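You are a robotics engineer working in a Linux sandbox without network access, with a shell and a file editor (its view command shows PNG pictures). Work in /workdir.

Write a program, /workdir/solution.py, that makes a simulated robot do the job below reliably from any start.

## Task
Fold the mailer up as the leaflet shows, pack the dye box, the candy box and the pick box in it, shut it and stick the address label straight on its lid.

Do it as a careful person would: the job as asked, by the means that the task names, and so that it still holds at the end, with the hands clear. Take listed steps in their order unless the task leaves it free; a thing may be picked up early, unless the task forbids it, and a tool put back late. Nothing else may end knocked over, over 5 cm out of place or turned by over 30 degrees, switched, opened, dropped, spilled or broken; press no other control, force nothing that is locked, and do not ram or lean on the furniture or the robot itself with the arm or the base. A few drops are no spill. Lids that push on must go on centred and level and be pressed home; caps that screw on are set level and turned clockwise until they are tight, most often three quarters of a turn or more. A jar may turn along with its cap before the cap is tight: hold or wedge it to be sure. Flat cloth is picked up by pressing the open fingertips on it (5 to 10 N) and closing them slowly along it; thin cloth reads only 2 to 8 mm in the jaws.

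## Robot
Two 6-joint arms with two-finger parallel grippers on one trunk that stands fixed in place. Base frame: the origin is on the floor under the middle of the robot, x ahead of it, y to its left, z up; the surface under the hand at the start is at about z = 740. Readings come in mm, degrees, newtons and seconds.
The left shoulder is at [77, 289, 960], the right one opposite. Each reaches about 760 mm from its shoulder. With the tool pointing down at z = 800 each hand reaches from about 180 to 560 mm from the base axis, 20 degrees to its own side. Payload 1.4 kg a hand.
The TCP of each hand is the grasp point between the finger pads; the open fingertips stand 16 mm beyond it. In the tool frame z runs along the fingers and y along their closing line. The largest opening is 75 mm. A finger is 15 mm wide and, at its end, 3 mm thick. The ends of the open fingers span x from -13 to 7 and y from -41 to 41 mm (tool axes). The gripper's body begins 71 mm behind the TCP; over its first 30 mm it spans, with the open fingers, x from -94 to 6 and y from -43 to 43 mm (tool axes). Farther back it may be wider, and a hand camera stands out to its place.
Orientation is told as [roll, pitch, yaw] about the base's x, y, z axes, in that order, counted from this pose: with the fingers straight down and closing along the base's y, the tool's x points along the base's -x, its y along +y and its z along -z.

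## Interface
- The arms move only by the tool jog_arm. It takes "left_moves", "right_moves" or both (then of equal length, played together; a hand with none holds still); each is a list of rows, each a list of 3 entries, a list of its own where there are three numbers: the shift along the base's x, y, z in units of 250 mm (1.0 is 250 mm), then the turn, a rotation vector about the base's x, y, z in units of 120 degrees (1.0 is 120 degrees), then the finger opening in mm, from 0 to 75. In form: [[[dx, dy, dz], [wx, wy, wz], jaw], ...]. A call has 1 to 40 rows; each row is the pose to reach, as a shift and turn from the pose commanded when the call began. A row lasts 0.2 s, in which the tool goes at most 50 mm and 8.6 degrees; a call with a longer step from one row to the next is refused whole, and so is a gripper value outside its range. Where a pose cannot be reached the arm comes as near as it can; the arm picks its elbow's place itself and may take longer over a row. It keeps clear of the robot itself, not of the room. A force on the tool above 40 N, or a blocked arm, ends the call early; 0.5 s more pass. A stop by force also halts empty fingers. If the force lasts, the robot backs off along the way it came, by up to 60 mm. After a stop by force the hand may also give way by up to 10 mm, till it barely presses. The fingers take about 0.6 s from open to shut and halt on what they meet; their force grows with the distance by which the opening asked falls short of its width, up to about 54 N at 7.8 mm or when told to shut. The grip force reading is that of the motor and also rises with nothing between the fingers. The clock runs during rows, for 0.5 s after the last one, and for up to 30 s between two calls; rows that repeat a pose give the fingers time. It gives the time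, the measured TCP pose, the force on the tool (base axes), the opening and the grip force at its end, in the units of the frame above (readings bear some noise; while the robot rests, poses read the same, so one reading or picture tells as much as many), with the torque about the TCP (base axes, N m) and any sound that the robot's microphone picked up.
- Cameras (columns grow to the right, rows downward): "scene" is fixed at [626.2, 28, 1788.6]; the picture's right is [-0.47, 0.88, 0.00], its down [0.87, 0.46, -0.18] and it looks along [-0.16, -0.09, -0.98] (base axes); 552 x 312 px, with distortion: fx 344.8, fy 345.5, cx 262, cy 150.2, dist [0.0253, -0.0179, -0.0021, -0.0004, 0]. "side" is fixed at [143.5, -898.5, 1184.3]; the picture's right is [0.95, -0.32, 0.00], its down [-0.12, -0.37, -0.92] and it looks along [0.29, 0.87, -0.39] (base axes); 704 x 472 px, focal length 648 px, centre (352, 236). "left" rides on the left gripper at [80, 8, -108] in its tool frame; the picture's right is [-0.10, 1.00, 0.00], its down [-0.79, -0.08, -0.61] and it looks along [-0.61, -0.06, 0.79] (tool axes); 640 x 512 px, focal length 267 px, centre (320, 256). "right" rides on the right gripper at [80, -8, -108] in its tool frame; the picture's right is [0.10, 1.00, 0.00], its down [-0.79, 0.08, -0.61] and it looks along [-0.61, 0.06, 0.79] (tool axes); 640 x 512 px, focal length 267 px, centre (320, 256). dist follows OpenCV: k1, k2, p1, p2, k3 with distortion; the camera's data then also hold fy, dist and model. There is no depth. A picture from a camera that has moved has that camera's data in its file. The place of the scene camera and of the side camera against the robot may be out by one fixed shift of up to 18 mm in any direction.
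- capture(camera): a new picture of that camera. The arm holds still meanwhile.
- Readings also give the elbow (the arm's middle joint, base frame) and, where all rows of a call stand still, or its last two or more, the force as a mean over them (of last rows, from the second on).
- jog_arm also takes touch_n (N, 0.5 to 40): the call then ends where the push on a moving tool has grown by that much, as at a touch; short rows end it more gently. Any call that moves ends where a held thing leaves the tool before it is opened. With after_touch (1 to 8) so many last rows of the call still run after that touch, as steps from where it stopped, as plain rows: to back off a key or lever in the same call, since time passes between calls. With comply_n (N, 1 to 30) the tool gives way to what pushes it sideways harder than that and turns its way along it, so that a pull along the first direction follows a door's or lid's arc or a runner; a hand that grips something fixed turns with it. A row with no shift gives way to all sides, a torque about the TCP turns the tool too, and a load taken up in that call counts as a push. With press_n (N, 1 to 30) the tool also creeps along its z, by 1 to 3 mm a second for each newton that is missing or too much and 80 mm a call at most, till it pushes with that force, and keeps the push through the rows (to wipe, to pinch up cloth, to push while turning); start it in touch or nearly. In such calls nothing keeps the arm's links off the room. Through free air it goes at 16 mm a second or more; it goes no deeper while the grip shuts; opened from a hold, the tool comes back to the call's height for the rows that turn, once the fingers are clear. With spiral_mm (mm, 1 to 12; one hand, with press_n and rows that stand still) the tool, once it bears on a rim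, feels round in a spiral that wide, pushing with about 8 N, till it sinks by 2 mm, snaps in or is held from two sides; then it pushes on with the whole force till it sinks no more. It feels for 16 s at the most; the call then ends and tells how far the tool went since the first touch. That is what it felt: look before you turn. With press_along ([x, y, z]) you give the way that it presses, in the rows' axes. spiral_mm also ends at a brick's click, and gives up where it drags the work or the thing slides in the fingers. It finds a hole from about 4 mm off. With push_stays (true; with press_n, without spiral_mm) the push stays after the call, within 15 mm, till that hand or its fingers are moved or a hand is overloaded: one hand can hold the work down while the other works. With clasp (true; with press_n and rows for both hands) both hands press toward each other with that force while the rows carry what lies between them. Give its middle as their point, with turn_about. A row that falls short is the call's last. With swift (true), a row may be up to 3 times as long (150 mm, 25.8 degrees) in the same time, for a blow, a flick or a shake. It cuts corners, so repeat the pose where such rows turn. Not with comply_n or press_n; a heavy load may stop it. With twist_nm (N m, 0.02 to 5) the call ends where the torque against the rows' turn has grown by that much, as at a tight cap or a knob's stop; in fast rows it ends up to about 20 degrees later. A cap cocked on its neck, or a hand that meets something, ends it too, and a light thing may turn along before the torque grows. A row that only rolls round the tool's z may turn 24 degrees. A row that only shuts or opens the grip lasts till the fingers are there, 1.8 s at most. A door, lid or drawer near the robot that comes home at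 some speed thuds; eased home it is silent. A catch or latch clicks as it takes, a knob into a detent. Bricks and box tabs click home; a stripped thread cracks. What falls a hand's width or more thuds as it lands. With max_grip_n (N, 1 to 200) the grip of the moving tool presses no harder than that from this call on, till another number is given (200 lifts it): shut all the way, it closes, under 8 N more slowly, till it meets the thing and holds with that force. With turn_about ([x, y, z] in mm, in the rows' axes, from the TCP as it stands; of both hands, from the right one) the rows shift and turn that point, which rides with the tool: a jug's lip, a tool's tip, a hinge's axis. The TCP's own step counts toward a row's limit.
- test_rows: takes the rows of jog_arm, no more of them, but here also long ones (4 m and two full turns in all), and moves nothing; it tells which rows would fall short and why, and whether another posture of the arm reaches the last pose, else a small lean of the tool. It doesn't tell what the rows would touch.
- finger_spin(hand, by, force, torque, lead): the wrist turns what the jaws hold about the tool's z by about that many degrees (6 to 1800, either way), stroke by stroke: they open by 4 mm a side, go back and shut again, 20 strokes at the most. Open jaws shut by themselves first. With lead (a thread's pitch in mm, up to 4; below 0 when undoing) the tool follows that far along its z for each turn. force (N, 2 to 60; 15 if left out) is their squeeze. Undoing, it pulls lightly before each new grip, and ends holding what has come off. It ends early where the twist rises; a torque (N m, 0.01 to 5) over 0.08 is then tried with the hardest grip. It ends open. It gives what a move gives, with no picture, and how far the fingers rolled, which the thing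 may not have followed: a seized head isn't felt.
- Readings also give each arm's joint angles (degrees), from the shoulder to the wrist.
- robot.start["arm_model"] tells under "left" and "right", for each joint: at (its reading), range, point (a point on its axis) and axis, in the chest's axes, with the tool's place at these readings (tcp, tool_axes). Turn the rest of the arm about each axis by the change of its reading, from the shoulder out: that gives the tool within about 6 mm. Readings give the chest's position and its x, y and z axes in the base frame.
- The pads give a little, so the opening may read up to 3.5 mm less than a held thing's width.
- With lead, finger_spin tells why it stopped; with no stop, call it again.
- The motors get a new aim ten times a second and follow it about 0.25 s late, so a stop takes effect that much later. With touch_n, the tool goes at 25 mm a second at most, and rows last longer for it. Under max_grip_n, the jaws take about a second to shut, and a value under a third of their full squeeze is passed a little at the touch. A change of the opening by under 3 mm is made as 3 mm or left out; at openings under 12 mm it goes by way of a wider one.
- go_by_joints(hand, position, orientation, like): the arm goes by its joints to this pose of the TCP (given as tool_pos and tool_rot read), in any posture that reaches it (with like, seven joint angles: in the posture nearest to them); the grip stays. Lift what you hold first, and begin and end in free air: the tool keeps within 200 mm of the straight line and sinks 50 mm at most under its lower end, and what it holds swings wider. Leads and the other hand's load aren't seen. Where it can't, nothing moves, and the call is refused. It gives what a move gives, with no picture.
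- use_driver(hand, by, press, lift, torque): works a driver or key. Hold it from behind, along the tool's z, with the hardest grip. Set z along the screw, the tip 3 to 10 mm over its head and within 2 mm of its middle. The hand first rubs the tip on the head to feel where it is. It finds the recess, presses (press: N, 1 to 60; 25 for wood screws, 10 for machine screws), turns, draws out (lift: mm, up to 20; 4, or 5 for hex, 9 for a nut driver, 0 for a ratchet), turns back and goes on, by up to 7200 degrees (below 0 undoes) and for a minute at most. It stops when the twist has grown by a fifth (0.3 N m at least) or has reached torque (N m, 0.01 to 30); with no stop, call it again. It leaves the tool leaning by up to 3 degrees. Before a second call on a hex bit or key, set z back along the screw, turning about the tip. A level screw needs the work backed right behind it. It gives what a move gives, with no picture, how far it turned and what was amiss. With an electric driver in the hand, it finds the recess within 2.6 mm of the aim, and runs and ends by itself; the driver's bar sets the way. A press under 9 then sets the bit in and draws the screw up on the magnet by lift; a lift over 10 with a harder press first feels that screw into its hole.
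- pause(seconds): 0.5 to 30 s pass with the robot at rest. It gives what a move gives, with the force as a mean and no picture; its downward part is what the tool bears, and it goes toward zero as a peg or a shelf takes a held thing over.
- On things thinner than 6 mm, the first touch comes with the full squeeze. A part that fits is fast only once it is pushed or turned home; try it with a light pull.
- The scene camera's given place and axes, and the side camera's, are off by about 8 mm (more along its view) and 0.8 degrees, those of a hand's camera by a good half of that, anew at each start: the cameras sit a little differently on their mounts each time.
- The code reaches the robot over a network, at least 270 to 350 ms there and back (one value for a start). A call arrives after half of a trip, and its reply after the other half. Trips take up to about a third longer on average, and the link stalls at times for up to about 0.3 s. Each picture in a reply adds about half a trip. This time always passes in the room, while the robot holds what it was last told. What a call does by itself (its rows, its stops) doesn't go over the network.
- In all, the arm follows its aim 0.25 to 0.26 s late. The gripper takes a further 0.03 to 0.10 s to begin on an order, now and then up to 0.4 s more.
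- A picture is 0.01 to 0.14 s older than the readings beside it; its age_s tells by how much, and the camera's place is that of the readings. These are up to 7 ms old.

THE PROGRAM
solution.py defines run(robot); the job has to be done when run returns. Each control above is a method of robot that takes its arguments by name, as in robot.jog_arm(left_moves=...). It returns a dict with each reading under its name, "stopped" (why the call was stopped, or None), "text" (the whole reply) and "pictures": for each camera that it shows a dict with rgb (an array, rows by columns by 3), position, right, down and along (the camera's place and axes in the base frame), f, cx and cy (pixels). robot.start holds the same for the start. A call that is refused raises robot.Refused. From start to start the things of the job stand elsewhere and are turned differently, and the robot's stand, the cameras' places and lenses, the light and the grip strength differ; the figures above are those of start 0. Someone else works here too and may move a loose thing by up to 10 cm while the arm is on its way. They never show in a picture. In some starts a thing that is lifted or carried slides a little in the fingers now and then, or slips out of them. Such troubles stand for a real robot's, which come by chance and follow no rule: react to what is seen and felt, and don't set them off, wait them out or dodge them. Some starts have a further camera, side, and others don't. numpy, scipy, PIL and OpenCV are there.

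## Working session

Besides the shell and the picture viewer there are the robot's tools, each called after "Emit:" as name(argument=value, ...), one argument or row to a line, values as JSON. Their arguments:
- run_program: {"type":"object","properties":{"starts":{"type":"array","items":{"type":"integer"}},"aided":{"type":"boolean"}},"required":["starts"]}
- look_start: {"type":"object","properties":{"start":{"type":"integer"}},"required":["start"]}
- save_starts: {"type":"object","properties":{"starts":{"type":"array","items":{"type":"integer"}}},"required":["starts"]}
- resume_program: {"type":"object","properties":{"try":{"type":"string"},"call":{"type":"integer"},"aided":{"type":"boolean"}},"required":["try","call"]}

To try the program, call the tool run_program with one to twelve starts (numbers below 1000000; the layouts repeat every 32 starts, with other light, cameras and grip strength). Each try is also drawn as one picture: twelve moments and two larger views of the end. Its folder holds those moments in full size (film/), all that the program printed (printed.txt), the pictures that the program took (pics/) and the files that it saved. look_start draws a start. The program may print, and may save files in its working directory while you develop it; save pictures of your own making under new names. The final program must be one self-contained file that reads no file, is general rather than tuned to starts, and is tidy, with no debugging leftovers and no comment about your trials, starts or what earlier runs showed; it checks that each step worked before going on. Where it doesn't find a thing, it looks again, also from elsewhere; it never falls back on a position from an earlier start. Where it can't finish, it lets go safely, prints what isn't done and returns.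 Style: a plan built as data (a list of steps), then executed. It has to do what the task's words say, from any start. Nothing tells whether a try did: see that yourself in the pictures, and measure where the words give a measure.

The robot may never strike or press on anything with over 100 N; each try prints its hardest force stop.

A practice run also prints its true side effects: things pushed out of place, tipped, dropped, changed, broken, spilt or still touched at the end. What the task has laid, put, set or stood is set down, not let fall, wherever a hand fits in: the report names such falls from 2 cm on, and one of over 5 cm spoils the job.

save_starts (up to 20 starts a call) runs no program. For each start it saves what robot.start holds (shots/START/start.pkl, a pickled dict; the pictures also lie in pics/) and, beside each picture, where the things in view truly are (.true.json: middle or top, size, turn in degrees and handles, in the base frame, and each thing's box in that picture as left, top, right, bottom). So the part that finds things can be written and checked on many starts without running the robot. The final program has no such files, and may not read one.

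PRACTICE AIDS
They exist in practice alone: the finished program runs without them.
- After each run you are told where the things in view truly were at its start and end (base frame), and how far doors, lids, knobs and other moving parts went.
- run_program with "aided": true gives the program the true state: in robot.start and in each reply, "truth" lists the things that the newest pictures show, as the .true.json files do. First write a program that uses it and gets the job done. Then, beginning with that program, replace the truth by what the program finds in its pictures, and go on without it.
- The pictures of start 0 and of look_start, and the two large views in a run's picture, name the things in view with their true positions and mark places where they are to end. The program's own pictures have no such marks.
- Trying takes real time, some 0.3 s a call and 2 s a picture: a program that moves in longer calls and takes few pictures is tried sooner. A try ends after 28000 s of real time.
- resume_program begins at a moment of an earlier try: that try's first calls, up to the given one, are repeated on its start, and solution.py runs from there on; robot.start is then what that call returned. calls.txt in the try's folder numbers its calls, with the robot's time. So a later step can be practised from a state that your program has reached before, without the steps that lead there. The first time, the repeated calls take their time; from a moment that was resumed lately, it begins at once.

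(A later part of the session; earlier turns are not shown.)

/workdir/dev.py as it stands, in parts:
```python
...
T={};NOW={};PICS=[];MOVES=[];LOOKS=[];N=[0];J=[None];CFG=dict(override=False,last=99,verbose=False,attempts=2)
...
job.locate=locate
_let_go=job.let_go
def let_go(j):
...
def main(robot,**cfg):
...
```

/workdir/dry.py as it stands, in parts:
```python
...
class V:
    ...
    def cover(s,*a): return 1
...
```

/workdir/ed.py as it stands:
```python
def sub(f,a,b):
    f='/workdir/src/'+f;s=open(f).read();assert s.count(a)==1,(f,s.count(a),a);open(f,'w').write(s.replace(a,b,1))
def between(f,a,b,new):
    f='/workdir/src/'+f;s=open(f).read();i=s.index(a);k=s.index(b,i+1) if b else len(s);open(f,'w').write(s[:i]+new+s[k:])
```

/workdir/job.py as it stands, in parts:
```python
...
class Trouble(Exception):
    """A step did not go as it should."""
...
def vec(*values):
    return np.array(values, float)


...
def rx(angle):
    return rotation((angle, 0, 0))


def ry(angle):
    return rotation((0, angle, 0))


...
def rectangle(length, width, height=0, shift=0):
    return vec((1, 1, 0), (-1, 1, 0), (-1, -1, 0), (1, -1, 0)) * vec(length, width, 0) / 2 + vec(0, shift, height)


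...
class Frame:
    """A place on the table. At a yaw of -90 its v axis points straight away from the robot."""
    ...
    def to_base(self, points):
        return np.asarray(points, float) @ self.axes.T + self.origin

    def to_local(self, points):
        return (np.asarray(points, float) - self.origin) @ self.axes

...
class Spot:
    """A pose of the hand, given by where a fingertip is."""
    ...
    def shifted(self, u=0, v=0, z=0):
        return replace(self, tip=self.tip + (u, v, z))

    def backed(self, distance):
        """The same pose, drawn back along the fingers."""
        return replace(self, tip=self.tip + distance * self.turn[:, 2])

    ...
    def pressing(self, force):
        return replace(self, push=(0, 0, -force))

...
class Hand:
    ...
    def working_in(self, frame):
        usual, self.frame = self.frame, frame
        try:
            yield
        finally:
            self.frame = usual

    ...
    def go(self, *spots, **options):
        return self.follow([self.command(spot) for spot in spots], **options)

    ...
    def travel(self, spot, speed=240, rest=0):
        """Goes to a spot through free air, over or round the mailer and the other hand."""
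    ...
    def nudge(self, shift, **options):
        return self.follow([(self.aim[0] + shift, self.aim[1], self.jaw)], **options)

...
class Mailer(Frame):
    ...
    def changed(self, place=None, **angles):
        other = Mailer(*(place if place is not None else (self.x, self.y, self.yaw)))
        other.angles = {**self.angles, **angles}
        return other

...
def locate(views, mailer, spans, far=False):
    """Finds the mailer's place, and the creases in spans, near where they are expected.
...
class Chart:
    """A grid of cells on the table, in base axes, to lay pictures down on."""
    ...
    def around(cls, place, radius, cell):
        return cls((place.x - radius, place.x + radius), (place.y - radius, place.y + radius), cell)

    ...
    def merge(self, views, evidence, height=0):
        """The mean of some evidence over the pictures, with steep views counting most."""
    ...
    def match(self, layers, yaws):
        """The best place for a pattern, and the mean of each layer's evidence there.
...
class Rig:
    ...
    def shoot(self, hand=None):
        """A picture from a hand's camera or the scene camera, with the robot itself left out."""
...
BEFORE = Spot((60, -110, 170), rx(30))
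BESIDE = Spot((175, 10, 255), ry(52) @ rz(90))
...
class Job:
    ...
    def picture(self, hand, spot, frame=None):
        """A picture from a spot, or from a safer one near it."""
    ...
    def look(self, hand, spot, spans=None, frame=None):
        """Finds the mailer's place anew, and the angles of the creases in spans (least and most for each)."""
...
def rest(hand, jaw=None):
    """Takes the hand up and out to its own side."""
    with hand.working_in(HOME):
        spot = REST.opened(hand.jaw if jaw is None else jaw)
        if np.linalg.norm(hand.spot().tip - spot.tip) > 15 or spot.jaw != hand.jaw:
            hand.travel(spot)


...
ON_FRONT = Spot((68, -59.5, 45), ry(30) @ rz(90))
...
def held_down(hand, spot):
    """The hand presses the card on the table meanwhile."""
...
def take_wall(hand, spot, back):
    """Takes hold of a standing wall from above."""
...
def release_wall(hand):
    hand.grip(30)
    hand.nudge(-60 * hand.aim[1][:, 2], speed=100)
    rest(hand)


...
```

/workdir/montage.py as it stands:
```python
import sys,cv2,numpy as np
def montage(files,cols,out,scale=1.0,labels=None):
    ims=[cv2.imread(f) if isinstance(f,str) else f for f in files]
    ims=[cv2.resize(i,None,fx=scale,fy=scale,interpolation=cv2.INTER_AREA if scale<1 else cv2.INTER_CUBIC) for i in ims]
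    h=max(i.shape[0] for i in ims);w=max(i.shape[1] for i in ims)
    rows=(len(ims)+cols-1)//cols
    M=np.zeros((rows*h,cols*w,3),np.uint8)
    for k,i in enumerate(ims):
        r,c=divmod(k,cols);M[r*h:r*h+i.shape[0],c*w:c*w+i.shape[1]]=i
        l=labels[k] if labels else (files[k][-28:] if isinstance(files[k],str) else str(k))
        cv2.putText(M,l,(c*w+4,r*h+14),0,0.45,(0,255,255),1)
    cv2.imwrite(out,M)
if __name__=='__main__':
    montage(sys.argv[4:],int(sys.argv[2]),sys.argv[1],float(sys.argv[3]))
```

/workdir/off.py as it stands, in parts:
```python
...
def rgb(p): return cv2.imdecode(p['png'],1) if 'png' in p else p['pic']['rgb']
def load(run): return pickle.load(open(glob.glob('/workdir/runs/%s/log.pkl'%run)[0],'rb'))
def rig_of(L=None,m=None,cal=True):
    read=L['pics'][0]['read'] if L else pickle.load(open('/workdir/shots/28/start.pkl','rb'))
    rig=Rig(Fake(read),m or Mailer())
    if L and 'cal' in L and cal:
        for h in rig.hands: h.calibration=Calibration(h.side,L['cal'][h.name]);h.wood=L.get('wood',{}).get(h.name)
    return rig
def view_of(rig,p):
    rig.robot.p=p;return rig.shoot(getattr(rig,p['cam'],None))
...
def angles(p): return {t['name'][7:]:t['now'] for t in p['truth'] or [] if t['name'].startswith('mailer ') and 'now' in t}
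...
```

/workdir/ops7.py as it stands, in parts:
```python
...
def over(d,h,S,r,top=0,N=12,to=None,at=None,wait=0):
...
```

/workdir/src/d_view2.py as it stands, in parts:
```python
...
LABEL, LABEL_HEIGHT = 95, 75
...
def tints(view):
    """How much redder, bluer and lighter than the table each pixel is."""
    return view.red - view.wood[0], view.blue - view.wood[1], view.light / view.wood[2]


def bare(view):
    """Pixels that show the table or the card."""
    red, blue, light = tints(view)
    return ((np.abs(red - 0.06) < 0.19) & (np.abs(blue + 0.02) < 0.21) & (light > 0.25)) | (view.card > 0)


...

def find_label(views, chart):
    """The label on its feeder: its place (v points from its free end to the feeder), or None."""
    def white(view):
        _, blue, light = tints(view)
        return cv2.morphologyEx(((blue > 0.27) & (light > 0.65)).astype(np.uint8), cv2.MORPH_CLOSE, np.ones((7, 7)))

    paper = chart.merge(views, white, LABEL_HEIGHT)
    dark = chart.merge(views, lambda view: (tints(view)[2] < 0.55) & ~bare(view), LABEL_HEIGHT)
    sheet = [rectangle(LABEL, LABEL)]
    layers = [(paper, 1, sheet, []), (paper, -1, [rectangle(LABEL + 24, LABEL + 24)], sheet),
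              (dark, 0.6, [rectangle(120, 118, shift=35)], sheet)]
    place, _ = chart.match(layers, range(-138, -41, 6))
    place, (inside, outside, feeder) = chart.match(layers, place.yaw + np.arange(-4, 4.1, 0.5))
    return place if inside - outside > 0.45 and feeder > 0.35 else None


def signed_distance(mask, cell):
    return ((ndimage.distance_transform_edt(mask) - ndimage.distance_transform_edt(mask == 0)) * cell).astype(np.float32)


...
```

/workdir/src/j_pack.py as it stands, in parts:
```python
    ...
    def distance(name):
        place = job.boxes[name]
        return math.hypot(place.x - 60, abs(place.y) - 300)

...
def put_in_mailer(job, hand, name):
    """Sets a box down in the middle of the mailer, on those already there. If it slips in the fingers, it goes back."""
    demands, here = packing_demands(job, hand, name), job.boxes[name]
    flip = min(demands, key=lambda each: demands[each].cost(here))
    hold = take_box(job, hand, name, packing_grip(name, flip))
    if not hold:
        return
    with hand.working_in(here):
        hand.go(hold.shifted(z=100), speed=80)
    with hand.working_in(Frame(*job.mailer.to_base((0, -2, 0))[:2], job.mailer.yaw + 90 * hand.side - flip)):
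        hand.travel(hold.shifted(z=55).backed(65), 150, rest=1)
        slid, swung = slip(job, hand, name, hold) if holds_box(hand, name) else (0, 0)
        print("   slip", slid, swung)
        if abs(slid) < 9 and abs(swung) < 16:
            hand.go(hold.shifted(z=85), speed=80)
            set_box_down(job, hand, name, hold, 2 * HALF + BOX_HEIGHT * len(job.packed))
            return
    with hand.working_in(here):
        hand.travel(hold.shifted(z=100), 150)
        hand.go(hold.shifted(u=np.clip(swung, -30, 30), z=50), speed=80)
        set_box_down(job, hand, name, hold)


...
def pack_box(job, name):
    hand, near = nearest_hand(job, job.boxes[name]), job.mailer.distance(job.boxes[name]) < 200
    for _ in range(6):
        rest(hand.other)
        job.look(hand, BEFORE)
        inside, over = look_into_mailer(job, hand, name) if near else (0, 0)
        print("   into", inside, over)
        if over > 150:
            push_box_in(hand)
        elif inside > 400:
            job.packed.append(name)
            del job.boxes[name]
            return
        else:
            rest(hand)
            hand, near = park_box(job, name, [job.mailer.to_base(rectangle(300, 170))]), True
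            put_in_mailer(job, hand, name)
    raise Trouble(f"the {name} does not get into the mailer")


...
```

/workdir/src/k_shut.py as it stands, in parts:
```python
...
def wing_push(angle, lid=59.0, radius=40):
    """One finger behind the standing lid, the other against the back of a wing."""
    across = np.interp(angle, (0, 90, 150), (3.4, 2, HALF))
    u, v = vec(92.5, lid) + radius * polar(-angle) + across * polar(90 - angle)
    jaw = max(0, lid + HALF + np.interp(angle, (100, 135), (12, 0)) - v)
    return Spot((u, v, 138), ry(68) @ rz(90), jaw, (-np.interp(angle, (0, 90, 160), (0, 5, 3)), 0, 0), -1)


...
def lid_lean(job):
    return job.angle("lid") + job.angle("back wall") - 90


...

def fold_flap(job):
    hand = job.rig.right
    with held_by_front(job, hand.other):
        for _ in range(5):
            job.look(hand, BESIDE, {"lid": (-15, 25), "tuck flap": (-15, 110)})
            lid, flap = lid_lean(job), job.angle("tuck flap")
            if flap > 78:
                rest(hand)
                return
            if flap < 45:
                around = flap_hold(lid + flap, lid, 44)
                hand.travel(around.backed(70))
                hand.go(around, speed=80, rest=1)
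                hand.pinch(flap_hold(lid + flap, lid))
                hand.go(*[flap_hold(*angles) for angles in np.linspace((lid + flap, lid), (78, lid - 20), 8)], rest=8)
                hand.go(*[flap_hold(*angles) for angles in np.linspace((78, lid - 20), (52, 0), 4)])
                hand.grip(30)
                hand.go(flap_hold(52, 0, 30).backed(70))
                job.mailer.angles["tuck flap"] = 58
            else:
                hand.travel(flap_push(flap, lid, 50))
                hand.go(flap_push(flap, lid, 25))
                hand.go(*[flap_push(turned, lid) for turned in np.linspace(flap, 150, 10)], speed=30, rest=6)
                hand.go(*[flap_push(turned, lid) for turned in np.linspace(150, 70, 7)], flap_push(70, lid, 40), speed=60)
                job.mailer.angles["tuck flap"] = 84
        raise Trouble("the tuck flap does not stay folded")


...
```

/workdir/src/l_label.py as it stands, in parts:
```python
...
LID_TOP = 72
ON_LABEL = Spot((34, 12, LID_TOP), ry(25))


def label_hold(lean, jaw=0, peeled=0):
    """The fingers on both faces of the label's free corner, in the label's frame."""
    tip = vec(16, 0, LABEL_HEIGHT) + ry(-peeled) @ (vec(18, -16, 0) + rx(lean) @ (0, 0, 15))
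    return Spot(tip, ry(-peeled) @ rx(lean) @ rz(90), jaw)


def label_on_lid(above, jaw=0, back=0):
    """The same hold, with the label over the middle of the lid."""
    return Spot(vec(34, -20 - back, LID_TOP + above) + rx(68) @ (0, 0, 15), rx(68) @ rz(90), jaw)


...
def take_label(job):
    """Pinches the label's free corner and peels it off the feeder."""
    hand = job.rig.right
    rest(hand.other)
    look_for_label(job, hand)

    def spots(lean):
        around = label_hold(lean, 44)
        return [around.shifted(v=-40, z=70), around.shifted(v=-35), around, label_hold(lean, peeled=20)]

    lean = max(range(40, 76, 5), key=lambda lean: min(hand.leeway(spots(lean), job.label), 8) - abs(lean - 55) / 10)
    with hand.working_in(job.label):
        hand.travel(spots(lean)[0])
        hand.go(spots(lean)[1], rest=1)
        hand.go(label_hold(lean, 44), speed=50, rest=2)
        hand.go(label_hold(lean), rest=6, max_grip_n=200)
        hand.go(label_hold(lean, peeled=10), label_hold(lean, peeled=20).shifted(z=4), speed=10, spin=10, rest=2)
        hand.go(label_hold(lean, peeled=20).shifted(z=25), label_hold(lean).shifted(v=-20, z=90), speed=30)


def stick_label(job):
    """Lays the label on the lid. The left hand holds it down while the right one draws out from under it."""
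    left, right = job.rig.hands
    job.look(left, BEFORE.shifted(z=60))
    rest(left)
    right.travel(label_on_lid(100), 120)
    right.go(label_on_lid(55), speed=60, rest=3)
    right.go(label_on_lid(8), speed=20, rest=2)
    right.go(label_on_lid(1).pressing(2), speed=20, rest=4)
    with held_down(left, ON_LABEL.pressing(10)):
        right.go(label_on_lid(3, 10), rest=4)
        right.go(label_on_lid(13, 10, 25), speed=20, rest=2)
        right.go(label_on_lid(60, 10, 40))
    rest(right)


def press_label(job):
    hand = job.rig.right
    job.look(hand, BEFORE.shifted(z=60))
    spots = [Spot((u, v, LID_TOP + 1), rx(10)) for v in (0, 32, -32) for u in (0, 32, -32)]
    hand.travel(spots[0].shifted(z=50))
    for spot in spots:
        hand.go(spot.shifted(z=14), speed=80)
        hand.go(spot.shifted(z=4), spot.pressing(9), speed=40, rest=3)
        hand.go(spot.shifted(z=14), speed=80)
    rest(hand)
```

View /workdir/v/a.png

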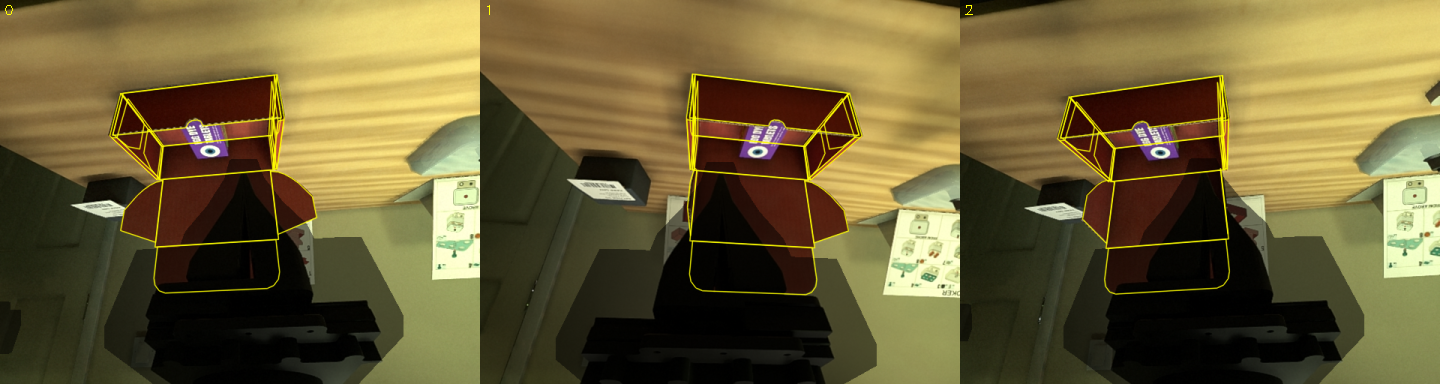

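```bash
cd /workdir; python3 -c "
from off import *
L=load('131_start18');rig=rig_of(L);ims=[]
for i,c in ((50,'right'),(47,'left')):
    v=view_of(rig,L['pics'][i]);l=[l for l in L['looks'] if l['pic']==i][0];c+=' lid wing'
    for prior in (0,88):
        seen,share=locate([v],l['prior'].changed(**{c:prior}),{'lid':(-15,25),c:(-15,110)});print(i,c,prior,seen.angles[c],angles(L['pics'][i]).get(c),share)
ims=[view_of(rig,L['pics'][i]).rgb[...,::-1].copy() for i in (75,81,87,90,92,117)]
for i in (89,93):
    a=view_of(rig,L['pics'][i]).rgb[...,::-1];ims.append(cv2.resize(a[130:330,200:450],(640,512)))
ims.append(view_of(rig,L['pics'][98]).rgb[...,::-1].copy())
montage(ims,3,'v/b.png',.75)
"; grep -A1 "take_label" runs/131_start18/printed.txt | grep " L "
```

```text
50 right lid wing 0 87.59692197080096 87.1 0.7642276422764228
50 right lid wing 88 87.34317925366597 87.1 0.7642276422764228
47 left lid wing 0 1.0230375384874244 None 0.6091954022988506
47 left lid wing 88 1.2446238050976455 None 0.6145038167938931
      L [573.0, -320.0, 815.0] -86.0
      L [573.0, -320.0, 815.0] -86.0
      L [573.0, -320.0, 815.0] -86.0
      L [573.0, -319.0, 824.0] -86.0
      L [573.0, -318.0, 829.0] -86.0
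      L [546.0, -321.0, 889.0] -81.0
```

View /workdir/v/b.png

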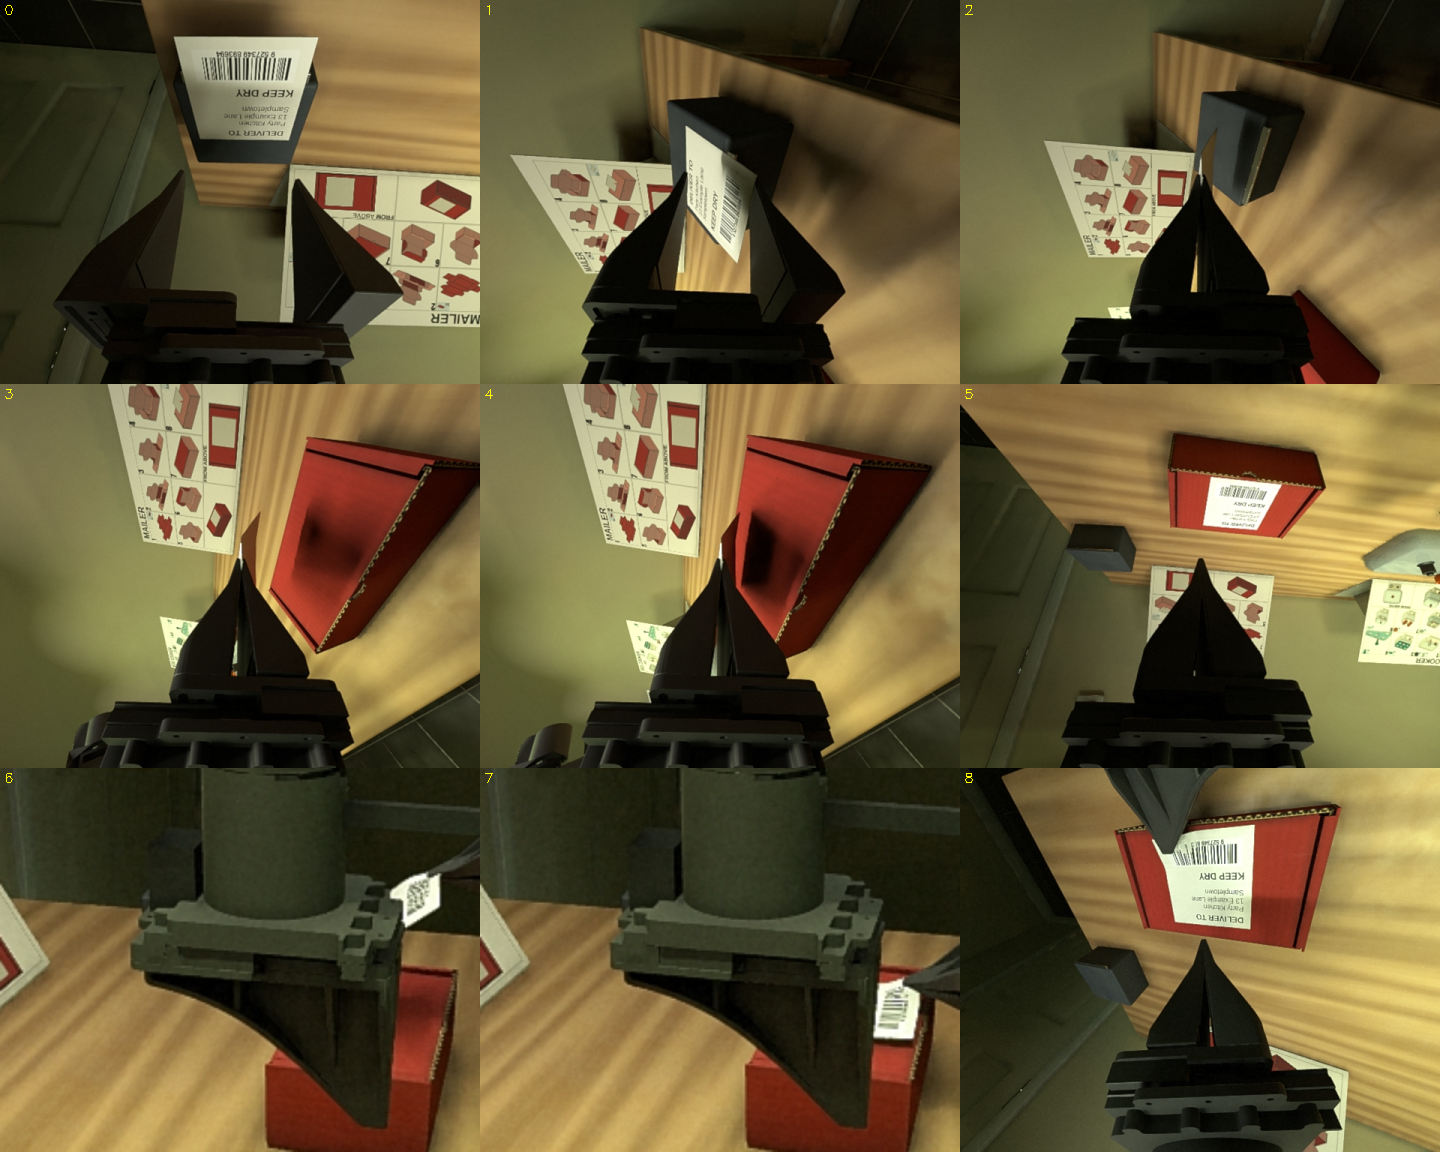

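```bash
cd /workdir; sed -n 1,104p src/a_geometry.py; sed -n 1,242p src/i_fold.py
```

```text
"""Folds the mailer, packs the three boxes in it, shuts it and sticks the address label on its lid.

Lengths are in mm, angles in degrees and forces in N. Hand poses are written for the right hand in a
frame on the table (u to the right, v away from the robot, z up) and are mirrored for the left hand.
"""
import copy
import itertools
import math
import re
from contextlib import contextmanager
from dataclasses import dataclass, replace

import cv2
import numpy as np
from scipy import ndimage
from scipy.spatial.transform import Rotation

TABLE = 740.0
UPRIGHT = np.eye(3)


class Trouble(Exception):
    """A step did not go as it should."""


# ---------------------------------------------------------------- geometry

def vec(*values):
    return np.array(values, float)


def rotation(vector):
    return cv2.Rodrigues(np.radians(np.asarray(vector, float)))[0]


def rotation_vector(matrix):
    return Rotation.from_matrix(matrix).as_rotvec(degrees=True)


def rx(angle):
    return rotation((angle, 0, 0))


def ry(angle):
    return rotation((0, angle, 0))


def rz(angle):
    return rotation((0, 0, angle))


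def polar(angle):
    return vec(math.cos(math.radians(angle)), math.sin(math.radians(angle)))


def wrap(angle, period=360):
    return (angle + period / 2) % period - period / 2


def corners(*spans):
    return np.array(list(itertools.product(*spans)), float)


def rectangle(length, width, height=0, shift=0):
    return vec((1, 1, 0), (-1, 1, 0), (-1, -1, 0), (1, -1, 0)) * vec(length, width, 0) / 2 + vec(0, shift, height)


def dense(polygons, step=12):
    """Points along the outlines of polygons."""
    return np.vstack([np.linspace(start, end, 1 + int(np.linalg.norm(end - start) / step), endpoint=False)
                      for polygon in polygons for start, end in zip(polygon, np.roll(polygon, -1, axis=0))])


@dataclass
class Frame:
    """A place on the table. At a yaw of -90 its v axis points straight away from the robot."""
    x: float
    y: float
    yaw: float = -90.0

    @property
    def origin(self):
        return vec(self.x, self.y, TABLE)

    @property
    def axes(self):
        return rz(self.yaw)

    def to_base(self, points):
        return np.asarray(points, float) @ self.axes.T + self.origin

    def to_local(self, points):
        return (np.asarray(points, float) - self.origin) @ self.axes

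    def place(self):
        return Frame(self.x, self.y, self.yaw)

    def put(self, other):
        self.x, self.y, self.yaw = other.x, other.y, other.yaw

    def distance(self, other):
        return math.hypot(self.x - other.x, self.y - other.y)




# ---------------------------------------------------------------- folding: skills

def stroke(hand, leaf, angle, top, tilt):
    """Creases a panel upward: one finger holds the card down behind the hinge, the other turns the free edge up."""
    flat, span = angle < 6, leaf.length * polar(angle)[0]
    behind = leaf.gap if flat else min(9, 75 - span)
    wide, tilt, grip = min(75, span + behind + 7), tilt if flat else 1.5, leaf.length - 15 if flat else 0
    astride = leaf.astride(-tilt, wide, behind if flat else wide - span - 7, 9)
    hand.travel(astride.shifted(z=70))
    hand.go(astride.shifted(z=12))
    miss = np.clip(hand.miss(astride)[:2], -4, 4)

    def landed(jaw, height, grip=None, shoving=False):
        spot = leaf.astride(-tilt, jaw, behind, height, leaf.press, grip, shoving).shifted(*miss)
        return spot.centred() if flat else spot

    if not flat:
        hand.go(landed(wide, 9).pressing(0), speed=30, rest=1)
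    height = 1.8 + hand.settle(landed(wide, 1.8))
    hand.go(landed(span + behind, height, grip, not flat), rest=8, max_grip_n=leaf.squeeze * (1.6 if angle > 22 else 1))
    caught = angle > 22 or hand.opening > span - 8
    if caught:
        hand.go(*[leaf.astride(turned, hand.opening, behind, height, leaf.press, grip, turned > 0 or not flat)
                  for turned in np.r_[np.linspace(-tilt, 5, 8), 12:top:7, top]], spin=25, rest=1)
    if not caught or flat or not 1 < hand.opening < 0.6 * leaf.length:
        turned, jaw = top if caught else -tilt, hand.opening
        eased = leaf.astride(turned, jaw, behind, height + 1, 0, grip)
        hand.go(eased, eased, leaf.astride(turned, min(75, jaw + 12), behind, height + 2), rest=2, max_grip_n=leaf.squeeze)
        hand.go(leaf.astride(0.6 * turned, 75, behind, 35), leaf.astride(0, 75, behind, 90), max_grip_n=200)
        return
    hand.go(leaf.astride(0, 3, HALF, height + 1, 8, 0), rest=4, max_grip_n=200)
    hand.go(*[leaf.astride(turned, 3, HALF, height + 1 + turned / 30, 0.6 * leaf.press, 0) for turned in np.linspace(0, 25, 9)],
            spin=20, rest=3)
    hand.go(*[leaf.astride(turned, 3, HALF, height + 2, 2, 0) for turned in np.linspace(25, -10, 5)])
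    hand.go(leaf.astride(-10, 24, 10, height + 5), rest=3)
    hand.go(leaf.astride(-5, 24, -5, height + 90))


def look_at_leaf(job, hand, leaf):
    """Measures a panel's crease from above and in front, however the mailer is turned."""
    target = job.mailer.to_base(hand.mirror @ vec(*leaf.hinge, 0))
    spot = OVER_FRONT.shifted(-50, 64) if leaf.crease == "front wall" else ABOVE.shifted(-100, -92)
    job.look(hand, spot, {leaf.crease: (-2, 100)}, Frame(*target[:2]))
    return job.angle(leaf.crease)


def raise_leaf(job, hand, leaf, goal, top=44):
    """Strokes a panel up till it stays at an angle."""
    for tilt in (2.2, 3.4, 1.2, 4.6, 2.8, 0.4, 5.4, 1.8, 4.0, 2.4):
        if look_at_leaf(job, hand, leaf) >= goal:
            return
        try:
            stroke(hand, leaf, job.angle(leaf.crease), top, tilt)
        except Trouble as trouble:
            print(f"While stroking the {leaf.crease}: {trouble}")
            hand.grip(75, max_grip_n=200)
            hand.go(leaf.astride(0, 75, 0, 10), leaf.astride(0, 75, 0, 90), speed=80)
    raise Trouble(f"the {leaf.crease} does not come up")


def take_leaf(job, hand, leaf, radius, angle):
    """Pinches a panel that stands up, with the fingers at an angle near its own."""
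    around = leaf.pinched(angle, radius, 40 if angle > 55 else 30)
    hand.travel(around.backed(55), rest=1)
    hand.go(around, speed=80, rest=1)
    try:
        hand.pinch(leaf.pinched(angle, radius))
    except Trouble:
        hand.leave(30)
        raise


def best_handle(job, way):
    """The hand and the back ear by which the blank gets farthest along a way, and how far that is."""
    def progress(choice):
        hand, leaf = choice
        angle = job.angle(leaf.crease)
        hold = leaf.pinched(max(angle, 50), 30)
        start = hand.leeway([hold, hold.backed(55)] + (leaf.strokes() if angle < 42 else []))
        leeways = np.array([start] + [hand.leeway([hold], place) for place in way])
        count = int(np.argmax(np.append(leeways, -1) < 4)) - 1
        return count * (1 if angle < 42 else 2) + min(leeways[:count + 1].min(initial=60), 15) / 20, count

    choices = [(hand, back_ear(hand, sign, flip, lean)) for hand in job.rig.hands
               for sign in (1, -1) for lean in (25, -25, 12, -12, 0, 32, -32) for flip in (0, 180)]
    best = max(choices, key=progress)
    return *best, progress(best)[1]


def bring_blank(job, spots, slack=6):
    """Slides the blank, by a back ear, to a place for the work at these spots."""
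    demand = mailer_demand(job, spots)
    goal = best_station(job, demand, job.mailer)
    for _ in range(8):
        if demand.cost(job.mailer) < demand.cost(goal) + slack:
            return
        way = route(job, goal)
        hand, leaf, count = best_handle(job, way)
        if count < 1:
            raise Trouble("no ear of the blank is within reach")
        rest(hand.other)
        if look_at_leaf(job, hand, leaf) < 42:
            raise_leaf(job, hand, leaf, 45)
            continue
        angle = job.angle(leaf.crease) + 3
        take_leaf(job, hand, leaf, 30, angle)
        carry(job, hand, leaf.pinched(angle, 30), way[:count])
        hand.leave(22, 60)
        look_at_leaf(job, hand, leaf)
        slack = max(slack, 25)
    raise Trouble("the blank does not come to its place")


@contextmanager
def held_down(hand, spot):
    """The hand presses the card on the table meanwhile."""
    hand.travel(spot.pressing(0).shifted(z=90))
    hand.go(spot.pressing(0).shifted(z=14), rest=1)
    hand.settle(spot)
    yield
    hand.go(spot.pressing(0).shifted(z=90))
    rest(hand)


def lay_out(job):
    """Clears the boxes out of the way and brings the blank to where both hands can work on it."""
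    work = side_work(job) + tipping_work(job.rig.right) + front_stroke_work(job.rig.right)
    park_boxes(job, work_area(job, work))
    bring_blank(job, work)


def fold_back_ear(job, hand):
    leaf = back_ear(hand)
    if hand.leeway(leaf.strokes()) < 8:
        leaf = back_ear(hand, lean=31)
    rest(hand.other)
    raise_leaf(job, hand, leaf, 44)
    if job.angle(leaf.crease) > 82:
        return
    with held_down(hand.other, ON_BASE):
        for _ in range(3):
            if look_at_leaf(job, hand, leaf) > 82:
                break
            hand.go(ear_push(35, 62).shifted(z=70), ear_push(35, 62))
            hand.go(*[ear_push(angle, force=max(0, angle - 70) / 13) for angle in np.linspace(50, 158, 9)], speed=50, rest=8)
            hand.go(*[ear_push(angle) for angle in (130, 100, 75)], ear_push(65, 70), ear_push(70, 120), speed=90)
    if look_at_leaf(job, hand, leaf) < 78:
        raise Trouble(f"the {leaf.crease} does not stay up")


def crease_inner_wall(job, hand):
    """Lifts the inner wall's edge a little, so that a finger gets under it later."""
    rest(hand.other)
    raise_leaf(job, hand, inner_wall(hand), 14)


def take_back_ear(hand, hold):
    """Pinches a standing back ear at a spot."""
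    around = hold.opened(30)
    hand.travel(around.backed(80))
    hand.go(around.backed(40))
    hand.go(around, speed=80, rest=1)
    hand.pinch(hold)


def crease_front_wall(job):
    """One hand presses the front wall on the table while the other tips the rest of the blank up by a back ear."""
    hand = min(job.rig.hands, key=lambda each: mailer_demand(job, tipping_work(each)).cost(job.mailer))
    crease = f"{hand.name} back ear"
    rest(hand.other)
    job.look(hand, ABOVE.shifted(20), {crease: (65, 105)})
    ear = job.angle(crease)
    take_back_ear(hand, tipped_up(0, ear))
    with held_down(hand.other, ON_FLAT_FRONT):
        hand.go(*[tipped_up(angle, ear) for angle in np.linspace(0, TIPPED_UP, 14)], speed=60, spin=25, rest=12)
        hand.go(*[tipped_up(angle, ear) for angle in np.linspace(TIPPED_UP, 30, 7)], speed=80)
    hand.go(*[tipped_up(angle, ear) for angle in np.linspace(30, 0, 7)], speed=80, rest=1)
    hand.leave()
    if look_at_leaf(job, hand, front_wall()) < 10:
        raise Trouble("the front wall stays flat")


def fold_front_wall(job):
    """Strokes the front wall up, then bends it well beyond upright so that it stays standing."""
    def cost(hand):
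        demand = mailer_demand(job, front_wall_work(hand))
        return demand.cost(best_station(job, demand, job.mailer)) + mailer_demand(job, front_stroke_work(hand)).cost(job.mailer)

    hand = min(job.rig.hands[::-1], key=cost)
    rest(hand.other)
    if job.angle("front wall") < 48:
        if min(each.leeway([spot]) for each, spot in front_stroke_work(hand)) < 0:
            bring_blank(job, front_stroke_work(hand))
            rest(hand.other)
        look_at_leaf(job, hand, front_wall())
        rest(hand)
        with held_down(hand.other, ON_SIDE):
            raise_leaf(job, hand, front_wall(), 48, top=40)
    leaf = front_wall(20, 35)
    for _ in range(3):
        angle = look_at_leaf(job, hand, leaf)
        if angle > 80:
            return
        angle = max(angle, min(angle + 9, 80))
        take_leaf(job, hand, leaf, 34, angle)
        carry(job, hand, leaf.pinched(angle, 34), way_to_station(job, front_wall_work(hand)))
        hand.swing([leaf.pinched(turned, 34) for turned in np.linspace(angle, 148, 9)], 14, rest=6, push_stays=True)
        job.rig.call("pause", seconds=30)
        hand.swing([leaf.pinched(turned, 34) for turned in np.linspace(148, 85, 6)], 8)
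        job.mailer.angles[leaf.crease] = 85
        hand.nudge((0, 0, 12), speed=50, rest=1)
        hand.anchor()
        carry(job, hand, leaf.pinched(85, 34), way_to_station(job, ear_work(job)))
        hand.leave()
    raise Trouble("the front wall does not stay up")


def fold_front_ear(job, hand):
    crease = f"{hand.name} front ear"
    spans = {"front wall": (70, 100), crease: (-35, 110)}
    rest(hand)
    with held_down(hand.other, ON_SIDE):
        for _ in range(4):
            job.look(hand, OVER_FRONT, spans)
            angle = job.angle(crease)
            if angle > 80:
                return
            start = max(angle, 14)
            around = front_ear_hold(angle, 56, start)
            hand.go(around.shifted(z=80), around, rest=1)
            hand.go(front_ear_hold(start, 10), speed=20)
            hand.pinch(front_ear_hold(start))
            hand.go(*[front_ear_hold(turned) for turned in np.linspace(start, 158, 12)], rest=10)
            hand.go(*[front_ear_hold(turned) for turned in np.linspace(158, 87, 6)])
            hand.grip(24)
            hand.go(front_ear_hold(87, 24).shifted(z=80))
            job.mailer.angles[crease] = 87
    raise Trouble(f"the {crease} does not stay folded")
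```

```bash
cd /workdir; python3 - <<'E'
from ed import *
sub('j_pack.py','''        print("   slip", slid, swung)\n''','')
sub('j_pack.py','''        print("   into", inside, over)\n''','')
between('k_shut.py','@contextmanager\ndef held_by_front','def fold_flap(','''@contextmanager
def held_by_front(hand):
    """The hand holds the mailer by its front wall meanwhile."""
    take_wall(hand, ON_FRONT, 85)
    yield
    release_wall(hand)


def look_from_front(job, hand, spans=None):
    rest(hand.other)
    job.look(hand, BEFORE, {"lid": (-15, 25), **(spans or {})})


def fold_wing(job, hand):
    """Bends a wing of the lid well beyond upright, so that it stays standing."""
    crease = f"{hand.name} lid wing"
    for _ in range(5):
        look_from_front(job, hand.other, {crease: (-15, 110)})
        angle = job.angle(crease)
        if angle > 76:
            return
        with held_by_front(hand.other):
            job.look(hand, BESIDE, {"lid": (-15, 25)})
            lid = 59 - 66.4 * math.tan(math.radians(lid_lean(job)))
            hand.travel(wing_push(angle - 12, lid, 85))
            hand.go(wing_push(angle - 22, lid), speed=80, rest=1)
            hand.go(*[wing_push(turned, lid) for turned in np.linspace(angle - 10, 90, 8)], speed=40, rest=1)
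            hand.go(*[wing_push(turned, lid) for turned in np.linspace(100, 160, 7)], speed=30, rest=8)
            hand.go(*[wing_push(turned, lid) for turned in np.linspace(160, 70, 7)], wing_push(60, lid, 70), speed=50, rest=1)
            hand.nudge((0, 0, 60), speed=120)
            job.mailer.angles[crease] = 88
            rest(hand)
    raise Trouble(f"the {crease} does not stay folded")


''')
sub('k_shut.py','''    hand = job.rig.right
    with held_by_front(job, hand.other):
        for _ in range(5):''','''    hand = job.rig.right
    look_from_front(job, hand.other)
    with held_by_front(hand.other):
        for _ in range(5):''')
between('d_view2.py','def find_label(','def signed_distance(','''def white(view, least=0.65):
    """Pixels that show the label, with its print filled in."""
    _, blue, light = tints(view)
    return cv2.morphologyEx(((blue > 0.27) & (light > least)).astype(np.uint8), cv2.MORPH_CLOSE, np.ones((7, 7)))


def sheet_layers(paper):
    sheet = [rectangle(LABEL, LABEL)]
    return [(paper, 1, sheet, []), (paper, -1, [rectangle(LABEL + 24, LABEL + 24)], sheet)]


def find_label(views, chart):
    """The label on its feeder: its place (v points from its free end to the feeder), or None."""
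    dark = chart.merge(views, lambda view: (tints(view)[2] < 0.55) & ~bare(view), LABEL_HEIGHT)
    layers = sheet_layers(chart.merge(views, white, LABEL_HEIGHT))
    layers.append((dark, 0.6, [rectangle(120, 118, shift=35)], [rectangle(LABEL, LABEL)]))
    place, _ = chart.match(layers, range(-138, -41, 6))
    place, (inside, outside, feeder) = chart.match(layers, place.yaw + np.arange(-4, 4.1, 0.5))
    return place if inside - outside > 0.45 and feeder > 0.35 else None


def find_label_over(view, mailer, height):
    """The label at some height over the mailer: its place, or None."""
    chart = Chart.around(mailer, 130, 1.5)
    paper = chart.merge([view], lambda view: white(view, 0.3), height)
    place, (inside, outside) = chart.match(sheet_layers(paper), mailer.yaw + np.arange(-42, 43, 1.5))
    return place if inside - outside > 0.45 else None


''')
sub('l_label.py','vec(34, -20 - back, LID_TOP + above)','vec(34, -12 - back, LID_TOP + above)')
sub('l_label.py','''ON_LABEL = Spot((34, 12, LID_TOP), ry(25))
''','''ON_LABEL = Spot((34, 18, LID_TOP), ry(25))
HANGING = (0, -6, 6)        # u, v and yaw at which the drooping label shows when it is held right
''')
sub('l_label.py','''label_hold(lean).shifted(v=-20, z=90), speed=30)
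''','''label_hold(lean).shifted(v=-20, z=90), speed=30, rest=1)
    view = job.rig.shoot(hand)
    if view.cover([job.label.to_base(rectangle(LABEL, LABEL, LABEL_HEIGHT))], (white(view) - 0.5) * view.open) > 0:
        raise Trouble("the label has stayed on the feeder")
''')
between('l_label.py','def stick_label(','def press_label(','''def aim_label(job):
    """The frame in which the right hand lays the label down so that it comes to lie straight, however it is held."""
    mailer = job.mailer
    seen = find_label_over(job.picture(job.rig.left, ON_LABEL.backed(150)), mailer, LID_TOP + 40)
    wanted = Frame(*mailer.to_base((*HANGING[:2], 0))[:2], mailer.yaw + HANGING[2])
    if not seen or seen.distance(wanted) < 8 and abs(seen.yaw - wanted.yaw) < 7:
        return mailer
    return Frame(*wanted.to_base(seen.to_local(mailer.origin))[:2], mailer.yaw + wanted.yaw - seen.yaw)


def stick_label(job):
    """Lays the label on the lid. The left hand holds it down while the right one draws out from under it."""
    left, right = job.rig.hands
    job.look(left, BEFORE.shifted(z=60))
    rest(left)
    right.travel(label_on_lid(100), 120)
    right.go(label_on_lid(55), speed=60, rest=3)
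    with right.working_in(aim_label(job)):
        right.go(label_on_lid(55), speed=40, rest=2)
        right.go(label_on_lid(8), speed=20, rest=2)
        right.go(label_on_lid(1).pressing(2), speed=20, rest=4)
        with held_down(left, ON_LABEL.pressing(10)):
            right.go(label_on_lid(3, 10), rest=4)
            right.go(label_on_lid(13, 10, 25), speed=20, rest=2)
            right.go(label_on_lid(60, 10, 40))
    rest(right)


''')
between('l_label.py','def press_label(',None,'''def press_label(job):
    """Sees that the label lies straight on the lid, and presses it down all over."""
    hand = job.rig.right
    job.look(hand, BEFORE.shifted(z=60))
    label = find_label_over(job.picture(hand, ON_LABEL.backed(110)), job.mailer, LID_TOP)
    if not label or abs(label.yaw - job.mailer.yaw) > 10 or label.distance(job.mailer) > 40:
        raise Trouble("the label does not lie straight on the lid")
    spots = [Spot((u, v, LID_TOP + 1), rx(10)) for v in (0, 32, -32) for u in (0, 32, -32)]
    with hand.working_in(label):
        hand.travel(spots[0].shifted(z=50))
        for spot in spots:
            hand.go(spot.shifted(z=14), speed=80)
            hand.go(spot.shifted(z=4), spot.pressing(9), speed=40, rest=3)
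            hand.go(spot.shifted(z=14), speed=80)
    rest(hand)
''')
s=open('dev.py').read()
s=s.replace("_let_go=job.let_go","""def traced(name,show):
    f=getattr(job,name)
    def g(*a,**k):
        r=f(*a,**k);print('  ',name,'p%d'%(len(PICS)-1),show(r,*a));return r
    setattr(job,name,g)
def rel(p,m): return p and (m.to_local(p.origin)[:2].round(1).tolist(),round(float(p.yaw-m.yaw),1))
def true_label():
    l,m=T.get('address label'),T.get('mailer');return l and m and (rel(Frame(*l['centre'][:2],l['yaw']),Frame(*m['centre'][:2],m['yaw'])),l['centre'][2])
traced('slip',lambda r,*a:(a[2],r))
traced('find_label_over',lambda r,v,m,h:(rel(r,m),'true',true_label()))
_let_go=job.let_go""")
open('dev.py','w').write(s)
E
python3 build.py; python3 -c "
from off import *
L=load('131_start18');rig=rig_of(L);m=[l for l in L['looks'] if l['pic']==88][0]['seen']
for i,h in ((98,77),(116,72),(117,72)):
    v=view_of(rig,L['pics'][i]);p=find_label_over(v,m,h);print(i,p and (m.to_local(p.origin),p.yaw-m.yaw))
lab=Frame(570,-324,-86)
for i in (77,87):
    v=view_of(rig,L['pics'][i]);print(v.cover([lab.to_base(rectangle(LABEL, LABEL, LABEL_HEIGHT))], (white(v) - 0.5) * v.open))
"
cat > solution.py <<'E'
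import sys; sys.path.insert(0,'/workdir')
import dev
def run(robot): dev.main(robot,override=False,attempts=2)
E
(timeout 200 python3 dry.py 18 | tail -25)
```

```text
98 (array([-2. , -2.5,  0. ]), np.float64(6.0))
116 (array([ 2.6, -5.5,  0. ]), np.float64(0.0))
117 (array([ 1. , -2.5,  0. ]), np.float64(4.5))
3096.5
-4341.5
== 18 calls 390 time 747 cpu 33
  FAILED 11 Trouble('the right wall does not click home') ['fold_right_wall:1799', 'roll_wall:1778']
```

```bash
cd /workdir; cat dry.py
```

```text
"""dry run with an ideal robot: reach, clearances, call counts (development only)"""
from off import *
import io,contextlib
class Ideal:
    class Refused(Exception): pass
    def __init__(s,read): s.start=s.r={k:v for k,v in read.items() if k not in('pictures','truth')};s.r['time']=0;s.n=0;s.job=None;s.log=[];s.width=2.2;s.quiet=False
    def put(s,h,p,R,jaw):
        s.r=dict(s.r);s.r[h+'_tool_pos']=list(p);s.r[h+'_tool_rot']=list(Rotation.from_matrix(R@LEVEL).as_euler('xyz',degrees=True));s.r[h+'_opening']=jaw;s.r['stopped']=None;s.r['text']='';s.r['heard']='' if s.quiet else 'click, click'
    def jog_arm(s,**k):
        s.n+=1
        for hand in s.job.rig.hands:
            rows=k.get(hand.name+'_moves')
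            if not rows: continue
            p0,R0=hand.aim;where=[f.name for f in __import__('traceback').extract_stack() if f.filename.endswith('job.py') and f.name not in('send','call','follow','go','perform')]
            s.quiet='roll' in where
            g,l=arm_solids(hand.other);other=np.vstack([*g,dense(g[-3:],30)]);card=s.job.mailer.surface();prev=(vec(0,0,0),UPRIGHT)
            for d,w,jaw in rows:
                d,W=vec(*d)*250,rotation(vec(*w)*120);p,R=p0+d,W@R0
                if np.linalg.norm(d-prev[0])>50.01 or np.linalg.norm(rotation_vector(W@prev[1].T))>8.6: s.log.append(('STEP',where[-2:],-99))
                prev=d,W;s.r['time']+=.2
                q=inverse(hand.side,p,R);pt,Rt,_=hand.calibration.true_pose(q)
                if leeway(hand.side,p,R)<1.01: s.log.append(('reach '+hand.name[0],where[-2:],leeway(hand.side,p,R)))
                for tag,pts,lim in (('other',other,25),('clutter',s.job.rig.clutter,8),('card',card,10 if where[-1]=='travel' else -99),('slab',SLABP,8)):
                    x=gap(pts,hand.side,pt,Rt,jaw) if len(pts) else 99
                    if x<lim: s.log.append((tag+' '+hand.name[0],where[-2:],x))
                x=wgap(dense(s.job.mailer.polygons(),10),hand.side,pt,Rt)
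                if x<15: s.log.append(('WRIST '+hand.name[0],where[-2:],x))
            if set(where)&{'move_box','put_in_mailer'}: width=s.box
            else: width=9 if 'roll' in where else 2.2
            s.put(hand.name,p,R,max(jaw,width) if jaw==0 else jaw)
        s.r['time']+=.9;return s.r
    def go_by_joints(s,**k): s.n+=1;return s.r
    def pause(s,seconds): s.r['time']+=seconds;return s.r
def wgap(points,side,position,axes):
    wrist=position-axes@WRIST;out=np.cross(axes[:,2],(300*side-wrist[1],wrist[0]-60,0));out/=np.linalg.norm(out)
    l=(points-wrist)@out;r=np.linalg.norm(points-wrist-l[:,None]*out,axis=1)
    return clearance(np.abs(l-52)-52,r-34)
SLABP=corners((166,140,110),range(-450,451,25),(855,))
job.Rig.shoot=lambda s,h=None:(setattr(s.robot,'n',s.robot.n+1),V())[1]
class V:
    open=1
    def hide(s,*a): pass
    def cover(s,*a): return 1
job.locate=lambda views,m,spans,far=False:(m.changed(),1)
_st=job.stroke
def stroke(hand,leaf,angle,top,tilt):
    _st(hand,leaf,angle,top,tilt);hand.rig.mailer.angles[leaf.crease]=18 if angle<6 else 31 if angle<22 else 60
job.stroke=stroke
_tu=job.crease_front_wall
def crease_front_wall(j):
    j.mailer.angles['front wall']=30;_tu(j)
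PLAN[6]=(PLAN[6][0],crease_front_wall,())
job.Hand.push=lambda s:vec(0,0,-20)
_ep=job.ear_push
_mb=job.move_box
def move_box(j,hand,name,*a,**k):
    j.rig.robot.box=BOXES[name][1]-1;return _mb(j,hand,name,*a,**k)
job.move_box=move_box
_pm=job.put_in_mailer
def put_in_mailer(j,hand,name):
    j.rig.robot.box=BOXES[name][1]-1;return _pm(j,hand,name)
job.put_in_mailer=put_in_mailer
job.slip=lambda *a:(0,0)
job.bare=lambda v:0
job.print=lambda *a:None
def lim(j,hand,name):
    j.picture(hand,INTO);return 1000*(j.mailer.distance(j.boxes[name])<60),0
job.look_into_mailer=lim
def dry(s,scenes=pickle.load(open('v/scenes.pkl','rb')),last=99):
    r=Ideal(pickle.load(open('/workdir/shots/28/start.pkl','rb')));j=Job(r);r.job=j
    b,j.boxes,j.label,j.table=copy.deepcopy(scenes[s]);j.mailer.put(b);j.rig.clutter=j.table.clutter()
    job.find_box=lambda v,name,c:j.boxes[name];job.find_label=lambda v,c:j.label
    look=job.look_at_leaf
    def look_at_leaf(j,hand,leaf):
        if 'ear' in leaf.crease and hand.other.spot().tip[2]<20 and getattr(j,'seen',None)==leaf.crease: j.mailer.angles[leaf.crease]=87
        j.seen=leaf.crease if hand.other.spot().tip[2]<20 else None
        return look(j,hand,leaf)
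    job.look_at_leaf=look_at_leaf;out=[];t0=time.process_time()
    for h in j.rig.hands: rest(h)
    r.log=[]
    try:
        for i,(title,action,args) in list(enumerate(PLAN))[1:last+1]:
            action(j,*[getattr(j.rig,a,a) for a in args]);worst={}
            for tag,where,x in r.log: k=tag+' '+'/'.join(where);worst[k]=min(worst.get(k,99),x)
            r.log=[]
            if worst: out.append('  %d M%.0f,%.0f,%.0f '%(i,j.mailer.x,j.mailer.y,j.mailer.yaw)+'; '.join('%s %.0f'%kv for kv in worst.items()))
    except Exception as e:
        import traceback;out.append('  FAILED %d %r %s'%(i,e,[f.name+':%d'%f.lineno for f in traceback.extract_tb(e.__traceback__)][1:]))
    job.look_at_leaf=look
    print('==',s,'calls',r.n,'time %.0f cpu %.0f'%(r.r['time'],time.process_time()-t0));print('\n'.join(out),flush=True);return j
if __name__=='__main__':
    for s in sys.argv[1:]: dry(int(s))
```

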